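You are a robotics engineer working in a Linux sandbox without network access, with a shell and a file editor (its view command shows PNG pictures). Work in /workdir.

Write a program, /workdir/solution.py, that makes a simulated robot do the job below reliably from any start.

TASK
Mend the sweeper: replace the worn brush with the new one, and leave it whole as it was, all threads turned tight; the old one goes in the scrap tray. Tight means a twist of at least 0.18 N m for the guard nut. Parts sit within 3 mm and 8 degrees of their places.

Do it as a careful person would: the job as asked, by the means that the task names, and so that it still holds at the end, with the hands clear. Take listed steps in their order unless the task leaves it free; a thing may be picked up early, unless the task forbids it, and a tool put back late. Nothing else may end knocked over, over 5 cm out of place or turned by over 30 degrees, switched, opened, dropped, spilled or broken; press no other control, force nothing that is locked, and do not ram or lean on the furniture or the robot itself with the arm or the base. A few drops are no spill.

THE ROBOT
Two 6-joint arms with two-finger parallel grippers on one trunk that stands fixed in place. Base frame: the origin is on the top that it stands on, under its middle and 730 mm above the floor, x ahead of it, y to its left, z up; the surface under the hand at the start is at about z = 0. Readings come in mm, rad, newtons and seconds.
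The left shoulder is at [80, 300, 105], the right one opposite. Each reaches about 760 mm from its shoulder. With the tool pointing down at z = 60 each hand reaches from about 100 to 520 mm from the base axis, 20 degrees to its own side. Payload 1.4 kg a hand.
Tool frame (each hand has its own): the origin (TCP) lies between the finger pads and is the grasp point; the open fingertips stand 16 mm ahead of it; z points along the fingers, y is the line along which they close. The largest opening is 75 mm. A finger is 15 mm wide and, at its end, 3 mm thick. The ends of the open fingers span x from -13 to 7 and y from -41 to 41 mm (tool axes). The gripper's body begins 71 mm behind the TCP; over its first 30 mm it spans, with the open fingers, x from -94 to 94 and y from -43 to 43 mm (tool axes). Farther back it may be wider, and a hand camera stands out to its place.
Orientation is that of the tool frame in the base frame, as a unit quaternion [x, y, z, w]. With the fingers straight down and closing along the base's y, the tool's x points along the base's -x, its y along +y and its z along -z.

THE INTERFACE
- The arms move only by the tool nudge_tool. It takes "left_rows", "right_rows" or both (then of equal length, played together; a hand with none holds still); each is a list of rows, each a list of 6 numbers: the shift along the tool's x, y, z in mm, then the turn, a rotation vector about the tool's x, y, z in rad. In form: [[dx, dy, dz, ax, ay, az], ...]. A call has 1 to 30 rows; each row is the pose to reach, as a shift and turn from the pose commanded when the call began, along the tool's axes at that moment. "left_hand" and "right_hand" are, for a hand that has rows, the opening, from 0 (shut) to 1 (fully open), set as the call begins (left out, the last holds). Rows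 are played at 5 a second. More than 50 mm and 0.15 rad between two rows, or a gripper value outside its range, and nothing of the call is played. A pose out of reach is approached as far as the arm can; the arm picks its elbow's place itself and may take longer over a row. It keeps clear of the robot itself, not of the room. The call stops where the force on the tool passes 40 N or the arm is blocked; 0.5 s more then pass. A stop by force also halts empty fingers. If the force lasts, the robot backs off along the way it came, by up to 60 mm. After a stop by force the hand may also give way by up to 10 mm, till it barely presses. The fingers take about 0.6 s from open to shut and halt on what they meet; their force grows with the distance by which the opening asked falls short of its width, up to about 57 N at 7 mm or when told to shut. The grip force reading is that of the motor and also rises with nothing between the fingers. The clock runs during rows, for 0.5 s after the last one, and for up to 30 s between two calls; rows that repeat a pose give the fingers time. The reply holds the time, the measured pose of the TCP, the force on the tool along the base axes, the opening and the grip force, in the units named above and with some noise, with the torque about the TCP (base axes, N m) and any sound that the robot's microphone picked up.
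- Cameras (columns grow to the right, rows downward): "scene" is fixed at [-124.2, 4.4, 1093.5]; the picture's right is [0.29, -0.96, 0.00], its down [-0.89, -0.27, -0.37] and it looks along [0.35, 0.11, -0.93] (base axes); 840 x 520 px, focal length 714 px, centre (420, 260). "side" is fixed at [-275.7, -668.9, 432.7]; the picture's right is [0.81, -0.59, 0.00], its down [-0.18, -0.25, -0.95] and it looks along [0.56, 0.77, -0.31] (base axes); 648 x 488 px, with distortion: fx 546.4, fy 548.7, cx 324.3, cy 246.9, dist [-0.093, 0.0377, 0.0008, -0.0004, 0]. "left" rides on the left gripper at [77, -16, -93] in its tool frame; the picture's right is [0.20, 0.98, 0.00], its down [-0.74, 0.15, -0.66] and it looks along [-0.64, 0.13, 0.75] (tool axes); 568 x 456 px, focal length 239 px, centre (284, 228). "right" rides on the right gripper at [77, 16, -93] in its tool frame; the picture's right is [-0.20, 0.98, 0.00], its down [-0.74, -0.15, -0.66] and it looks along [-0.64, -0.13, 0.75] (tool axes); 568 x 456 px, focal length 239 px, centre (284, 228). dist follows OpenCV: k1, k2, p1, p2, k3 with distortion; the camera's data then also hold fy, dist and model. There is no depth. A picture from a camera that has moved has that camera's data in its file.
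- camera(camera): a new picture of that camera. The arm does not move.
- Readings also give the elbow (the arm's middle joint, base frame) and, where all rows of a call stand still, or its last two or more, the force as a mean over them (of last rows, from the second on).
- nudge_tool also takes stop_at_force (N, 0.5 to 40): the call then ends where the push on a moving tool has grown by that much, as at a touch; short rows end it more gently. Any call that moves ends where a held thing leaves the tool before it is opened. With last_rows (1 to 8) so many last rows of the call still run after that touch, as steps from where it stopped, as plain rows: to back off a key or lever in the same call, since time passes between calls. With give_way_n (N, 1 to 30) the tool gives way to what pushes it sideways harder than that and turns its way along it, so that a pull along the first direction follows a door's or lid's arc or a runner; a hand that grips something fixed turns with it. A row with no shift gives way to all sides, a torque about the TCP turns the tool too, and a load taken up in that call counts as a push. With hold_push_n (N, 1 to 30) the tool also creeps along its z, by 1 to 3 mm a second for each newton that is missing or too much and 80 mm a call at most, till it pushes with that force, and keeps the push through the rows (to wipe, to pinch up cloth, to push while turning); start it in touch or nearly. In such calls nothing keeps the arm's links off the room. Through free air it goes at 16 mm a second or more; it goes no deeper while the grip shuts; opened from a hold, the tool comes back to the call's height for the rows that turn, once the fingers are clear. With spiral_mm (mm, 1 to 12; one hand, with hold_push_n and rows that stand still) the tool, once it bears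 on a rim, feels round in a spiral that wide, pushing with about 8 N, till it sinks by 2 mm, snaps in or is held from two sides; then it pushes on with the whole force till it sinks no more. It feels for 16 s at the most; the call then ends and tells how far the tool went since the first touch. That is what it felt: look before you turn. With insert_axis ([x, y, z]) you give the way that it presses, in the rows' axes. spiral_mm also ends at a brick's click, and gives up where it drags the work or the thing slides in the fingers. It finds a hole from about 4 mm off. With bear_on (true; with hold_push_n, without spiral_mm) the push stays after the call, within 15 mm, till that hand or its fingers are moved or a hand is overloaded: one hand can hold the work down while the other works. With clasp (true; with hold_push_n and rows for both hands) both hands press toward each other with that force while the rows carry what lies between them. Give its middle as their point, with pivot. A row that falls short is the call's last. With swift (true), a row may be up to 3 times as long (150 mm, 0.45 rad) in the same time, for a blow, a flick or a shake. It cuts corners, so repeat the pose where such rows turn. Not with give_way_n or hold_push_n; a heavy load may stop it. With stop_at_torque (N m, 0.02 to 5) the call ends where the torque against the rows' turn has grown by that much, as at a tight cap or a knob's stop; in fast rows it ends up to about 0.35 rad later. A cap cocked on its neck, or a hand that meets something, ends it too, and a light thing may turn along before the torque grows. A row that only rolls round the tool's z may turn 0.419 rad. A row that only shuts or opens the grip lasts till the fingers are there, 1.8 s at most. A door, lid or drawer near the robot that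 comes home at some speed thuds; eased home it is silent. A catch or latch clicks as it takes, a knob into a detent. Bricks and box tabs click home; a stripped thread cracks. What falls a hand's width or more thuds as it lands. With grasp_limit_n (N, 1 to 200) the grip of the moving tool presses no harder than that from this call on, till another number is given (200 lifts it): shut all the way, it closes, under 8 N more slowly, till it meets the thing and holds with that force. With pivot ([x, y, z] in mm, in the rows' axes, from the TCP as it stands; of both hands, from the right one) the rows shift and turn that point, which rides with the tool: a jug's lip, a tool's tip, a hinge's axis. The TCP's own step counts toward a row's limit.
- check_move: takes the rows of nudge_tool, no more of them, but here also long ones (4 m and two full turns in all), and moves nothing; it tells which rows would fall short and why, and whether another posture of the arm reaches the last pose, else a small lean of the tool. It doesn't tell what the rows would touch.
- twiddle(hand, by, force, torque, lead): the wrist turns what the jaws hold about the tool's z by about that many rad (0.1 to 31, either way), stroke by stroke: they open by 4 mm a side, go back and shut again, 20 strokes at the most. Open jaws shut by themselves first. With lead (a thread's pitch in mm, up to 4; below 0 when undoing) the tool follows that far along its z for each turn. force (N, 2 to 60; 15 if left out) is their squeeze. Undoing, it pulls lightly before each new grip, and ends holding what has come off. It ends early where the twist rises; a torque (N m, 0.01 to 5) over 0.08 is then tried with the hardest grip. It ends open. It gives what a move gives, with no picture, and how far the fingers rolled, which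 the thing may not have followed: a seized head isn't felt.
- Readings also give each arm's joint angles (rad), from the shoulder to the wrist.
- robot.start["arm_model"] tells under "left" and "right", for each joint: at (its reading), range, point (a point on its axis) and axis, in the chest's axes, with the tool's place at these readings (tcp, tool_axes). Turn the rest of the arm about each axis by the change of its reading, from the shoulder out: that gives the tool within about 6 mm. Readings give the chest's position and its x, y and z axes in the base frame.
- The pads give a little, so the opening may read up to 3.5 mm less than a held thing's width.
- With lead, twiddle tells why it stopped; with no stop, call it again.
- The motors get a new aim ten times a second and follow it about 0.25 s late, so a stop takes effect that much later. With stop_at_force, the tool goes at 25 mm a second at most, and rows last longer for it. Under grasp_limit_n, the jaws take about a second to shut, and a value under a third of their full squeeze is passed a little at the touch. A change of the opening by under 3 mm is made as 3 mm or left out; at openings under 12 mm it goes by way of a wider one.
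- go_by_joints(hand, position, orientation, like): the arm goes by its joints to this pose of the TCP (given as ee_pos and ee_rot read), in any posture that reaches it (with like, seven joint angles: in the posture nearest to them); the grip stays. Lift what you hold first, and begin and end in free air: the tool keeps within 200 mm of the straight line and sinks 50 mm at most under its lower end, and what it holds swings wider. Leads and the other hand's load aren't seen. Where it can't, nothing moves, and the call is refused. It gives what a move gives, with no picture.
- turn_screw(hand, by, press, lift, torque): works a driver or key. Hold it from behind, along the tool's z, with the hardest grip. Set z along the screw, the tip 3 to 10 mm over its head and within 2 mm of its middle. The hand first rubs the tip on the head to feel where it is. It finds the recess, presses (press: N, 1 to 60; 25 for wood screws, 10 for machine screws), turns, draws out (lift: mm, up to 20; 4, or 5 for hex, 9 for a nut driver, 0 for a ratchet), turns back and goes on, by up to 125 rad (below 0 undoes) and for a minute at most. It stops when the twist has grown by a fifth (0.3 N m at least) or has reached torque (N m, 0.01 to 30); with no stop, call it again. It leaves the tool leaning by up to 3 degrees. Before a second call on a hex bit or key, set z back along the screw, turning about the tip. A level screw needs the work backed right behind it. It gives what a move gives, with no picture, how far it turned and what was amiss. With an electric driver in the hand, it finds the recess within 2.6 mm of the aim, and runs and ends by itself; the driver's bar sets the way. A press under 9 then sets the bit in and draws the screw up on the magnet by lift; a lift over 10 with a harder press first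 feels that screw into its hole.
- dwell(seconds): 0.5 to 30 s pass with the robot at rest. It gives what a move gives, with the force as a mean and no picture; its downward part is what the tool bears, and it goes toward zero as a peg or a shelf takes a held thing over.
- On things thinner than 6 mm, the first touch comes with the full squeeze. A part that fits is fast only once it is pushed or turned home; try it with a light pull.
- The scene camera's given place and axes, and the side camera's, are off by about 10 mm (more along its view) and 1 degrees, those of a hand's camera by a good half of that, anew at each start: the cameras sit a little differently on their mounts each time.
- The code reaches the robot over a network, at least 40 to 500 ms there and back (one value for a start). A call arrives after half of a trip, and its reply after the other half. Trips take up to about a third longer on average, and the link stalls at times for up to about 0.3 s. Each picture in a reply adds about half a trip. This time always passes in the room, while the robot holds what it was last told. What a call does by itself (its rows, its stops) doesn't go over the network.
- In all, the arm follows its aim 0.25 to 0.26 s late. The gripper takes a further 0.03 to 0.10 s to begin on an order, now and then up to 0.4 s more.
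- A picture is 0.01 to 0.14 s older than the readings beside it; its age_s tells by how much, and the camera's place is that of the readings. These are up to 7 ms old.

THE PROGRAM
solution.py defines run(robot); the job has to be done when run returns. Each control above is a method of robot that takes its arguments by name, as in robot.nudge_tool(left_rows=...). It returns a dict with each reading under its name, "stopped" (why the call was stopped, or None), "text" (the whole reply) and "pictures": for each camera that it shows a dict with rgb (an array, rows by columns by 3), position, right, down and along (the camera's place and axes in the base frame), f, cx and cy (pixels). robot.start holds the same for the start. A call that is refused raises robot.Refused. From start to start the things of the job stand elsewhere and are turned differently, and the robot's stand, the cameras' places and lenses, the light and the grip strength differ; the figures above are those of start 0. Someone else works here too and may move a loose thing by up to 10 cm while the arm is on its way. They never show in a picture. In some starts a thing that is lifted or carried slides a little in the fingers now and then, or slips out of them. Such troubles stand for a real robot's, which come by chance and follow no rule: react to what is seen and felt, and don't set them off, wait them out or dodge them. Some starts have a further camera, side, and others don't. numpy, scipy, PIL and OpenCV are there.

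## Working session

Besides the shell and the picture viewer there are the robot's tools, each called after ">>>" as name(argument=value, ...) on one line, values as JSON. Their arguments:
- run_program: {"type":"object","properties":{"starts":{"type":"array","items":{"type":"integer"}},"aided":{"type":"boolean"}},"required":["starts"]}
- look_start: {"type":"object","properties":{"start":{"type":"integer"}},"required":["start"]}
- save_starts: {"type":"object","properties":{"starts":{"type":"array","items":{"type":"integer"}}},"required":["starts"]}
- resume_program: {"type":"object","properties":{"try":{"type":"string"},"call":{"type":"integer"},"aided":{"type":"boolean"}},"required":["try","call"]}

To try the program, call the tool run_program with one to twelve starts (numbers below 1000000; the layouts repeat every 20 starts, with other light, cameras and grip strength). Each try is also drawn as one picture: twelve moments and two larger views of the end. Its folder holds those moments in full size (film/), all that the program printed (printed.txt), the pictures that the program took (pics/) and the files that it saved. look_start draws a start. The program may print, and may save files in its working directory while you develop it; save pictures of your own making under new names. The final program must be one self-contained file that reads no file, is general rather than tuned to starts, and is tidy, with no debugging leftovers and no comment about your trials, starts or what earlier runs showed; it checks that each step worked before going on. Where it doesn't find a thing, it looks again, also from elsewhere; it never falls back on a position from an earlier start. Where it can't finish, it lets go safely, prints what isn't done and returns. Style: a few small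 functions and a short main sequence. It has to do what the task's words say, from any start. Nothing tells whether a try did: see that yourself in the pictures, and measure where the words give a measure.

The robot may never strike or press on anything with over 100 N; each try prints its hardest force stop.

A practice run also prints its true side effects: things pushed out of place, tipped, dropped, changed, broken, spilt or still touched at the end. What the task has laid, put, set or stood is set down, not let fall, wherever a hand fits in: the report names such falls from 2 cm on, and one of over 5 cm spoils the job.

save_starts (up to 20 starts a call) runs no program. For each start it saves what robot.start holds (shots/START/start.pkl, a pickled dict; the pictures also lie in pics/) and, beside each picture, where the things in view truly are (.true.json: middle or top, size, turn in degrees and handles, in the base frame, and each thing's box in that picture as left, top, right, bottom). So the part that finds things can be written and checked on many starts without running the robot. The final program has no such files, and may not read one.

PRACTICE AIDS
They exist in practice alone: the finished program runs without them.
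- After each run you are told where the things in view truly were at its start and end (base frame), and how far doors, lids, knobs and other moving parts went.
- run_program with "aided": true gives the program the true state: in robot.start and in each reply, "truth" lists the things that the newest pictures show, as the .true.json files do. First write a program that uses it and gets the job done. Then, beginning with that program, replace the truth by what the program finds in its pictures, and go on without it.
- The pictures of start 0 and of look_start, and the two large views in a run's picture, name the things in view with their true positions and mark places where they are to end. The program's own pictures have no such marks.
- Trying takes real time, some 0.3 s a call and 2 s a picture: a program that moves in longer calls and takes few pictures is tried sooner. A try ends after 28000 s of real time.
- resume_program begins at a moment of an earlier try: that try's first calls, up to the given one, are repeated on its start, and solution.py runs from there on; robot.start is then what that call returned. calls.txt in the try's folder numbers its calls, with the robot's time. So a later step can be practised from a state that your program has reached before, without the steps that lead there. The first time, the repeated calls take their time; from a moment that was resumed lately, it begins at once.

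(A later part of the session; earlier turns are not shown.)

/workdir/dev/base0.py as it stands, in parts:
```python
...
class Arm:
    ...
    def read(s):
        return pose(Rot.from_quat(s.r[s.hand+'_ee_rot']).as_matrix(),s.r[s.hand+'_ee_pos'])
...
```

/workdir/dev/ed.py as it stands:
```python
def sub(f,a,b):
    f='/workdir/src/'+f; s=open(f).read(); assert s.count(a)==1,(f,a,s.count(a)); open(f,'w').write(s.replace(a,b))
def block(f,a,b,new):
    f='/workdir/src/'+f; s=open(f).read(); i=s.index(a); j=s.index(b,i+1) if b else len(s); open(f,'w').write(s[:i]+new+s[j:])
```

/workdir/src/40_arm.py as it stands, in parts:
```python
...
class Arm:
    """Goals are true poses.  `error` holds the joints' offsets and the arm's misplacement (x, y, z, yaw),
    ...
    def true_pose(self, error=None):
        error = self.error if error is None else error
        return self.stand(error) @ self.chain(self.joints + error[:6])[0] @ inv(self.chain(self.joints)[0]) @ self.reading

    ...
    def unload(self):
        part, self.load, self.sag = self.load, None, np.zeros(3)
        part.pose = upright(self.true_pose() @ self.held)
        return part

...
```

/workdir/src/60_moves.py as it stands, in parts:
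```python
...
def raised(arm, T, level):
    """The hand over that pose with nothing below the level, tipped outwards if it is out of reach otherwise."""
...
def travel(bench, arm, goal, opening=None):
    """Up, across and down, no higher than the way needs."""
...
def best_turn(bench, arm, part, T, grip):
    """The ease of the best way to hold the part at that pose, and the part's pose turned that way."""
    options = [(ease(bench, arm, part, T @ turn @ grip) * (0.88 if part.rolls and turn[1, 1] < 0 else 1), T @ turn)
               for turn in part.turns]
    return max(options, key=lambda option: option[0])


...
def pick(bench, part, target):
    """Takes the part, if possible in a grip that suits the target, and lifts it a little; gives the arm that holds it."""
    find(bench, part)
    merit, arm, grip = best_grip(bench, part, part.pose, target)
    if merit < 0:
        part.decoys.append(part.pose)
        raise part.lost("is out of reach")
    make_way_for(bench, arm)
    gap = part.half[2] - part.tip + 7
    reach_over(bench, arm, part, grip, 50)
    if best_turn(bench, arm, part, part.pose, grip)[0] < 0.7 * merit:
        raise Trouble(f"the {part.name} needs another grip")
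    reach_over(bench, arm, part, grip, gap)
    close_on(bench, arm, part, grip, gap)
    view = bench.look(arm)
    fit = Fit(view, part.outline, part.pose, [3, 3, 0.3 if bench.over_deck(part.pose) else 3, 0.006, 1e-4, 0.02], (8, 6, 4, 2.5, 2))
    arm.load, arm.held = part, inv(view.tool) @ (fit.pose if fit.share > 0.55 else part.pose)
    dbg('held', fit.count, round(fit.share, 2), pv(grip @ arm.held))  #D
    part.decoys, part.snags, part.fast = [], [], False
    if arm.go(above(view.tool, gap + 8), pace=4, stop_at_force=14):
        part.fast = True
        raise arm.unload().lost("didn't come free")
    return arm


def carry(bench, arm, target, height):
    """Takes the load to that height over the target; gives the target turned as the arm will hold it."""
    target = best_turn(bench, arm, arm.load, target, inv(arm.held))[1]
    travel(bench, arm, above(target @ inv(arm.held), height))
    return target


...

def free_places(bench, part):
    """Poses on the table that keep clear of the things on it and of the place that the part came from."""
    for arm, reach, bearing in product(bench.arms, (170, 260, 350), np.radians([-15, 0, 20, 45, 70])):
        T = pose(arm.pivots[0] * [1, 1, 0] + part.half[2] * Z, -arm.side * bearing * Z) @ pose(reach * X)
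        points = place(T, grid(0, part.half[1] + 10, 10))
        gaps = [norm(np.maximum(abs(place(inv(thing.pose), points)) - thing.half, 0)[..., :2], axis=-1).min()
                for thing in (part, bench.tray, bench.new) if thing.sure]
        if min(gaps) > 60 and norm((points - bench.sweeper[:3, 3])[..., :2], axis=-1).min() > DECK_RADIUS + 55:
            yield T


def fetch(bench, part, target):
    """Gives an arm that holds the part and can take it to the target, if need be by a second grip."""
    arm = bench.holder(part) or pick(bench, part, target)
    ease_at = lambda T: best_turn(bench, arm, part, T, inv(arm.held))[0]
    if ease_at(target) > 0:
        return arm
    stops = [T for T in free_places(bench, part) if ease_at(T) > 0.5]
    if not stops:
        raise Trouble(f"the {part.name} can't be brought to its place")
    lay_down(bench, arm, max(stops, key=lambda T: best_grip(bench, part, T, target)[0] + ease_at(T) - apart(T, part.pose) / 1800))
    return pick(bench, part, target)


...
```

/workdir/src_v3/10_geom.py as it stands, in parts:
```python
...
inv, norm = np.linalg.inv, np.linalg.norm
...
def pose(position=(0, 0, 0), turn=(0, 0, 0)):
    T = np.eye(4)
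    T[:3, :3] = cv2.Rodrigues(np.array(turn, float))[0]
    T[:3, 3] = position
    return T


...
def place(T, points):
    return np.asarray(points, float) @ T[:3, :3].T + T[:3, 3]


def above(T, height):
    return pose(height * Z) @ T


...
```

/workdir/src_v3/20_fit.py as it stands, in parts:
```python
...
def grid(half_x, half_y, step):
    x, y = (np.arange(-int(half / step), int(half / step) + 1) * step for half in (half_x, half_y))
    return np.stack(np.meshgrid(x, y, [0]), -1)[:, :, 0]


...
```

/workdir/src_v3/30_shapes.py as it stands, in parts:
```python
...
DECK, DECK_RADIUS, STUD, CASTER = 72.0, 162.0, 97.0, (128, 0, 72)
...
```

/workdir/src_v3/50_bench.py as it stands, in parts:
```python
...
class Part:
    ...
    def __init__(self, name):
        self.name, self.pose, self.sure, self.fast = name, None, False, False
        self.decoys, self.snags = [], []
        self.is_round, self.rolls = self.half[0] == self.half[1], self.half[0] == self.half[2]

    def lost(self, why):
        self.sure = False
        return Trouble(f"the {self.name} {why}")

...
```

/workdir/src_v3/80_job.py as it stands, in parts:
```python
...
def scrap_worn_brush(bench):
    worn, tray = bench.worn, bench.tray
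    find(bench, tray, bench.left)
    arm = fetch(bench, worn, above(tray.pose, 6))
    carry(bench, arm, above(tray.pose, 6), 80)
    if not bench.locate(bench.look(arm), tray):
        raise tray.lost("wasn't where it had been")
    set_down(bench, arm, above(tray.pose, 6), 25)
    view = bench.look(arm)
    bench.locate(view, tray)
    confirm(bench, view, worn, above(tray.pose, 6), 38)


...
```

```bash
cd /workdir; awk '/STATE put the worn/{f=1} /STATE put the guard back/{f=0} f' runs/012_start49/dbg.txt | grep -v '^  \[' | cut -c1-170 | grep -v -E 'settle|^look|  load|hover'
```

```text
STATE put the worn brush in the scrap tray 170
  refit new brush True 114 0.96 [ 6.1  3.8 -5. ] [ 1.7 -0.  -3.6] at [  26.  -343.6   12. ] [ 1.7  0.6 34.9]
  refit new brush True 69 0.5 [  2.6 -19.8   2.9] [10.9  0.7 -5.6] at [  -6.7 -308.7   19.9] [ 9.8  5.4 44.8]
  refit new brush False 17 0.18 [0.6 2.8 1.3] [-4.9  0.   2.9] at [  41.9 -416.1   18.3] [-4.9  0.1  1.4]
  refit new brush False 37 0.32 [21.6 -8.   0.1] [0.  0.  0.1] at [21.6 -8.  66.8] [0.  0.  0.1]
  locate new brush [  26.  -343.6   12. ] [ 1.7  0.6 34.9]
grip new brush [(np.float64(0.15), 'r', '[ 0.   5.5 10.4] [119.3 119.3 -15.7]')]
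  refit new brush True 75 0.52 [-18.    6.1  12.6] [-2.1 -0.1 -2.2] at [   7.9 -349.2   24.8] [-0.3 -0.1 32.7]
  refit new brush True 102 0.92 [1.7 3.7 7.2] [ 1.2 -0.  -2.3] at [   1.3 -339.1   24.2] [ 1.1  0.4 32.2]
  refit new brush True 57 0.79 [ 1.5 -6.4  7.7] [-0.5  0.   2.1] at [ -30.8 -288.6   24.7] [-0.5 -0.1 32.7]
  refit new brush False 38 0.27 [4.4 7.4 6.5] [ 1.3 -0.   5.7] at [  37.6 -396.2   23.5] [ 1.3  0.3 32.3]
  refit new brush False 0 0.0 [ 0. -0.  0.] [ 0.  0. -0.] at [ 0.  -0.  66.7] [ 0.  0. -0.]
  locate new brush [   1.3 -339.1   24.2] [ 1.1  0.4 32.2]
  refit new brush True 140 0.85 [0.7 1.1 0.6] [-0.4  0.   0.2] at [   1.3 -337.9   24.9] [ 0.7  0.2 32.4]
  locate new brush [   1.3 -337.9   24.9] [ 0.7  0.2 32.4]
  refit new brush True 136 0.83 [-0.9 -0.6 -0.2] [ 0.  -0.  -0.1] at [   0.9 -338.8   24.6] [ 0.7  0.2 32.3]
  locate new brush [   0.9 -338.8   24.6] [ 0.7  0.2 32.3]
pick new brush 32.5 57.4 [ 0.2  0.8 -1.8] [-0.1 -0.1 -0.3]
held 88 0.73 [-0.   0.7 -1.4] [-0.1 -0.  -0.3]
grip new brush [(np.float64(0.35), 'r', '[-0.  -6.2 10.2] [-116.4  116.4   20.5]')]
grip new brush [(np.float64(0.35), 'r', '[-0.  -6.2 10.2] [-116.4  116.4   20.5]')]
grip new brush [(np.float64(0.35), 'r', '[-0.  -6.2 10.2] [-116.4  116.4   20.5]')]
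grip new brush [(np.float64(0.35), 'r', '[-0.  -6.2 10.2] [-116.4  116.4   20.5]')]
grip new brush [(np.float64(0.35), 'r', '[-0.  -6.2 10.2] [-116.4  116.4   20.5]')]
grip new brush [(np.float64(0.35), 'l', '[ 0.   5.5 10.4] [119.3 119.3 -15.7]')]
  SLID
  lower True [-2.6 -0.4  9.1]
  lower True [0.9 0.6 0.1]
set new brush [ 2.  -0.1  0.1] [0.1 0.  0.4]
  refit new brush True 153 0.94 [0.9 0.5 0.3] [ 0.6 -0.   0.1] at [-179.9 -330.2   17.3] [ 0.6 -0.  -0.9]
  locate new brush [-179.9 -330.2   17.3] [ 0.6 -0.  -0.9]
grip new brush [(np.float64(0.35), 'r', '[-0.  -6.2 10.2] [-116.4  116.4   20.5]')]
  refit new brush True 152 0.93 [ 0.6  1.4 -0.5] [-0.9  0.   0. ] at [-179.3 -328.8   16.7] [-0.3  0.  -0.9]
  locate new brush [-179.3 -328.8   16.7] [-0.3  0.  -0.9]
  refit new brush True 149 0.91 [ 0.   0.5 -0.1] [ 0.1 -0.   0.1] at [-179.3 -328.3   16.7] [-0.2  0.  -0.8]
  locate new brush [-179.3 -328.3   16.7] [-0.2  0.  -0.8]
pick new brush 32.5 57.2 [0.1 0.1 0. ] [ 0.2  0.3 -0. ]
held 100 0.85 [-0.1  0.1  0.5] [0.4 0.2 0. ]
TROUBLE 214 the new brush slipped out
  refit new brush False 0 0.0 [-1.3  0.  -0.9] [ 0.1 -0.  -0.1] at [-181.1 -327.7  120. ] [ 0.1 -0.  -0.5]
  refit new brush True 136 0.99 [ 0.3 -0.1 -1.9] [-0.2 -0.   0.6] at [-174.4 -328.4   15.1] [-0.2  0.  -0.8]
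  refit new brush False 48 0.29 [ 0.9  1.5 -5.6] [-0.  -0.   0.6] at [-173.2 -397.3   11.4] [-0.   0.  -0.8]
  refit new brush False 48 0.35 [ 0.3 -0.7 -3.3] [1.2 0.  1.4] at [-172.7 -258.7   13.7] [ 1.2 -0.  -0. ]
  refit new brush False 35 0.32 [23.3 -8.4  0.1] [ 0.  -0.  -0.1] at [23.3 -8.4 66.8] [ 0.  -0.  -0.1]
  locate new brush [-174.4 -328.4   15.1] [-0.2  0.  -0.8]
grip new brush [(np.float64(0.35), 'r', '[-0.  -6.2 10.2] [-116.4  116.4   20.5]')]
  refit new brush False 17 0.12 [-6.6 -3.  -1.2] [ 1.2 -0.   3.8] at [-181.1 -331.4   13.9] [ 0.9 -0.   2.9]
  refit new brush True 59 0.81 [ -0.3 -10.9   1.6] [-3.4 -0.   1.5] at [-162.7 -401.3   18.6] [-3.4 -0.7 24.1]
  refit new brush False 38 0.26 [-5.  -6.4  0.2] [ 0.1 -0.   6.5] at [-194.4 -332.6   17.2] [ 0.1  0.  25.1]
  refit new brush False 0 0.0 [ 0. -0.  0.] [ 0.  0. -0.] at [ 0.  -0.  66.7] [ 0.  0. -0.]
  locate new brush [-162.7 -401.3   18.6] [-3.4 -0.7 24.1]
TROUBLE 219 the new brush wasn't where it had been
grip new brush [(np.float64(0.15), 'r', '[ 0.   5.5 10.4] [119.3 119.3 -15.7]')]
  refit new brush True 154 0.94 [-2.1 -4.3 -1.6] [ 3.8 -0.1  0.8] at [-162.8 -406.2   17.3] [ 0.4  0.1 24.9]
  locate new brush [-162.8 -406.2   17.3] [ 0.4  0.1 24.9]
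  refit new brush True 153 0.93 [ 0.   0.5 -0.2] [0.1 0.  0.1] at [-163.  -405.7   17.1] [ 0.5  0.1 25. ]
  locate new brush [-163.  -405.7   17.1] [ 0.5  0.1 25. ]
pick new brush 32.5 57.4 [ 0.4 -0.4  0.4] [ 0.1 -0.1  0.1]
held 104 0.9 [-0.1  0.1  0.1] [-0.3 -0.   0.2]
grip new brush [(np.float64(0.35), 'r', '[-0.  -6.2 10.2] [-116.4  116.4   20.5]')]
grip new brush [(np.float64(0.35), 'r', '[-0.  -6.2 10.2] [-116.4  116.4   20.5]')]
grip new brush [(np.float64(0.35), 'l', '[ 0.   5.5 10.4] [119.3 119.3 -15.7]')]
grip new brush [(np.float64(0.35), 'r', '[-0.  -6.2 10.2] [-116.4  116.4   20.5]')]
grip new brush [(np.float64(0.35), 'r', '[-0.  -6.2 10.2] [-116.4  116.4   20.5]')]
  lower True [-2.4  0.8  4.6]
  lower True [ 1.9 -0.2 -0.4]
set new brush [-1.8 -0.3  4.8] [0.1 0.3 0. ]
  refit new brush True 155 0.95 [-1.4 -0.8  2.6] [3.1 0.  0.1] at [ -20.5 -425.6   19.6] [  3.1  -0.4 -16.3]
  locate new brush [ -20.5 -425.6   19.6] [  3.1  -0.4 -16.3]
grip new brush [(np.float64(0.35), 'r', '[-0.  -6.2 10.2] [-116.4  116.4   20.5]')]
  refit new brush True 133 0.86 [ 1.1  1.4 -0.4] [-1. -0.  0.] at [ -19.  -424.5   19.2] [  2.1  -0.3 -16.3]
  locate new brush [ -19.  -424.5   19.2] [  2.1  -0.3 -16.3]
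  refit new brush True 138 0.84 [-0.5  0.4 -0. ] [ 0.3 -0.   0.1] at [ -19.4 -424.    19.2] [  2.4  -0.4 -16.2]
  locate new brush [ -19.4 -424.    19.2] [  2.4  -0.4 -16.2]
pick new brush 32.5 57.1 [-0.1 -1.4 -0.8] [ 0.3  0.2 -0.3]
held 98 0.82 [ 0.1  0.8 -0.9] [ 0.5  0.3 -0.2]
  SLID
seat down 0 new brush [ 0.4  0.5 20.9] [-0.2  0.3  0.3] [ 1.  -0.6 -0.1]
seat down 1 new brush [ 0.5 -0.6 20.3] [-0.5  0.3  0.1] [ 0.7  0.6 -0.2]
seat down 2 new brush [ 0.5 -0.4 20.1] [-0.4  0.1  0.3] [-0.7 -0.5 -0.6]
seat home 2 new brush [ 0.4 -0.6  0.1] [-0.1  0.4  0.2] [0.1 1.  2.2]
  refit new brush True 114 0.7 [ 0.3  0.3 -0.1] [-0.2  0.  -0.2] at [ 0.6 -0.3 66.6] [-0.2 -0.   0. ]
  locate new brush [ 0.6 -0.3 66.6] [-0.2 -0.   0. ]
STATE put in the new brush 293
grip guard [(np.float64(0.35), 'l', '[ 0.   5.5 13.4] [119.3 119.3 -15.7]')]
  refit guard True 241 0.9 [-0.  -0.   0.2] [ 0. -0. -0.] at [-63.1  -3.6  76.7] [-0.  -0.  -0.2]
  locate guard [-63.1  -3.6  76.7] [-0.  -0.  -0.2]
  refit guard True 258 0.96 [ 0.1  0.  -0.2] [-0. -0.  0.] at [-63.   -3.6  76.6] [-0.1 -0.  -0.2]
  locate guard [-63.   -3.6  76.6] [-0.1 -0.  -0.2]
pick guard 56.7 56.9 [-0.8 -0.9 -0.1] [ 0.6 -0.2  0.4]
held 233 0.97 [-0.   1.  -0.4] [ 0.3 -0.4  0.6]
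TROUBLE 305 the guard slipped out
  refit guard True 237 1.0 [  1.1  -0.7 -23.8] [-0.3 -0.5 -0.6] at [-63.4  -4.2  75.5] [-0.3 -0.5 -1.1]
  refit guard False 96 0.39 [-17.2  -0.6  -0. ] [ 0.  -0.  -0.9] at [-17.2  -0.6  76.5] [ 0.  -0.  -0.9]
  refit guard True 238 1.0 [-1.7 -1.3 -0.4] [-0.  -0.  -3.4] at [-63.9  -3.9  76.1] [-0.  -0.  -0.9]
  locate guard [-63.9  -3.9  76.1] [-0.  -0.  -0.9]
grip guard [(np.float64(0.37), 'l', '[ 0.   5.5 13.4] [119.3 119.3 -15.7]')]
  refit guard True 237 0.89 [-0.7  0.8  0.5] [-0.1 -0.   0.1] at [-64.6  -3.1  76.5] [-0.1  0.  -0.8]
  locate guard [-64.6  -3.1  76.5] [-0.1  0.  -0.8]
  refit guard True 255 0.95 [ 0.  -0.  -0.1] [-0. -0. -0.] at [-64.5  -3.2  76.4] [-0.1  0.  -0.8]
  locate guard [-64.5  -3.2  76.4] [-0.1  0.  -0.8]
pick guard 57.0 57.4 [ 0.6 -0.2  0.8] [ 0.  0. -0.]
held 229 0.97 [-0.  -0.7  1.1] [-0.  -0.1 -0.1]
seat down 0 guard [-0.1  0.2 13. ] [ 0.6  0.3 -0.1] [-0.6  0.  -0.2]
seat home 0 guard [ 0.3 -0.2 -0.1] [ 0.3 -0.1 -0. ] [ 1.9 -2.   2.1]
  refit guard True 268 1.0 [ 0.  -0.8 -0. ] [-0.1  0.   0. ] at [ 0.2 -0.2 76.5] [-0.1  0.   0.1]
  locate guard [ 0.2 -0.2 76.5] [-0.1  0.   0.1]
```

```bash
cd /workdir; for s in 49 42; do grep -B4 'TROUBLE.*slipped' runs/012_start$s/dbg.txt | sed -E 's/(left|right) joints allow.*//' | cut -c1-300; echo; done
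```

```text
look 39 r 0 0.0 surprise [0. 0. 0.] [-0. -0. -0.] at [-179.5 -334.5   26.9]
held 100 0.85 [-0.1  0.1  0.5] [0.4 0.2 0. ]
  [213] {'stop_at_force': 14, 'right_rows': '10x[-12.2, -0.44, -36.09, 0.0, 0.0, -0.0]'} t=512.9 p=[219.6, -297.6, 63.6] F=[0.7, -0.1, -0.8] M=[-0.01, -0.05, 0.02] w=32.5 g=57.3 
  [214] {'right_rows': '6x[-24.62, 0.36, -72.15, -0.0, 0.0, -0.0]'} t=514.5 p=[220.3, -297.6, 133.1] F=[0.0, 0.8, 0.1] M=[-0.01, -0.05, 0.0] w=25.4 g=0.1 
TROUBLE 214 the new brush slipped out
--
  [304] {'camera': 'left'}
look 68 l 167 0.94 surprise [-0.3 -0.3 -0.1] [-0.1 -0.  -0.2] at [-64.    1.2  90.2]
held 233 0.97 [-0.   1.  -0.4] [ 0.3 -0.4  0.6]
  [305] {'stop_at_force': 14, 'left_rows': '6x[-7.11, -0.6, -22.11, 0.01, -0.0, 0.01]'} t=722.2 p=[332.4, 34.1, 115.9] F=[-1.5, 0.8, -0.6] M=[-0.01, -0.04, 0.0] w=49.6 g=0.1 
TROUBLE 305 the guard slipped out

held 45 0.94 [ 0.1 -1.2  0.7] [ 0.1 -0.2 -0.5]
  [353] {'stop_at_force': 14, 'left_rows': '6x[-8.04, 0.44, -22.61, -0.0, 0.0, -0.01]'} t=855.3 p=[170.3, 91.6, 117.3] F=[-0.6, 0.6, -1.0] M=[0.02, -0.02, 0.03] w=24.2 g=59.4 
  [354] {'left_rows': '1x[-1.29, 0.98, -5.42, -0.0, 0.01, 0.0]'} t=856.4 p=[170.2, 91.9, 123.0] F=[0.4, 1.3, -2.0] M=[-0.01, 0.0, 0.02] w=24.2 g=59.2 
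  [355] {'left_rows': '7x[-38.37, 127.6, 12.49, -0.08, -0.0, -0.25]'} t=858.2 p=[266.6, 116.9, 126.1] F=[-1.2, 0.1, -0.8] M=[0.02, -0.05, 0.01] w=17.5 g=0.1 
TROUBLE 355 the left nut slipped out
```

```bash
cd /workdir; python3 - <<'E'
exec(open('dev/ed.py').read())
sub('80_job.py','''    carry(bench, arm, above(tray.pose, 6), 80)
''','''    travel(bench, arm, raised(arm, best_turn(bench, arm, worn, tray.pose, inv(arm.held))[1] @ inv(arm.held), 85))
''')
sub('50_bench.py','''        self.name, self.pose, self.sure, self.fast = name, None, False, False
''','''        self.name, self.pose, self.origin, self.sure, self.fast = name, None, None, False, False
''')
sub('60_moves.py','''    part.decoys, part.snags, part.fast = [], [], False
''','''    part.decoys, part.snags, part.fast = [], [], False
    part.origin = part.pose if part.origin is None else part.origin
''')
block('60_moves.py','def free_places','def fetch','''def free_places(bench, part):
    """Poses on the table that keep clear of the sweeper, the tray and the new brush's holder."""
    holder = bench.new.pose if bench.new.origin is None else bench.new.origin
    things = [(T, half) for T, half in ((bench.tray.pose, bench.tray.half), (holder, bench.new.half)) if T is not None]
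    for arm, reach, bearing in product(bench.arms, (170, 260, 350), np.radians([-15, 0, 20, 45, 70])):
        T = pose(arm.pivots[0] * [1, 1, 0] + part.half[2] * Z, -arm.side * bearing * Z) @ pose(reach * X)
        points = place(T, grid(0, part.half[1] + 10, 10))
        gaps = [norm(np.maximum(abs(place(inv(at), points)) - half, 0)[..., :2], axis=-1).min() for at, half in things]
        if min(gaps, default=np.inf) > 60 and norm((points - bench.sweeper[:3, 3])[..., :2], axis=-1).min() > DECK_RADIUS + 55:
            yield T


''')
E
cat > dev/drops.py <<'E'

_PD=0.33
_play=Arm.play
def _dplay(self,aims,opening=None,**o):
    p=self.load
    if not p: self._due=None; self._had=None
    elif getattr(self,'_had',None) is not p:
        self._had=p; _CNT[p.name]=_CNT.get(p.name,0)
        self._due=self.robot.last.get('clock',None) if 'clock' in self.robot.last else _CLK[0]
        self._due=self._due+_rng.uniform(0.3,5.0) if _rng.random()<(_PD if p.is_round or not p.rolls else 0.6) and _CNT[p.name]<1+(not p.rolls) and opening is None else None
    if p and self._due is not None:
        k=max(int((self._due-_CLK[0])/0.2),0)
        if k<len(aims):
            self._due=None; _CNT[p.name]+=1
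            if k: _play(self,aims[:k],opening,**o)
            self.load=None
            _play(self,aims[k:k+2],p.width+14)
            _play(self,[self.aim]*3,p.width-7)
            self.load=p; self._had=None; _CLK[0]=self.robot.last['clock']
            raise self.unload().lost(f"slipped out (forced at {self.true_pose()[:3,3].round()})")
    r=_play(self,aims,opening,**o)
    _CLK[0]=self.robot.last['clock']
    return r
Arm.play=_dplay
_CLK=[0.0]; _CNT={}
def dev_steps(b,steps):
    global _rng
    _rng=np.random.default_rng(int(abs(b.left.reading.sum()+b.right.reading.sum()*7)*1000))
    return steps
E
dev/mk.sh dev/drops.py
```

```text
(no output)
```

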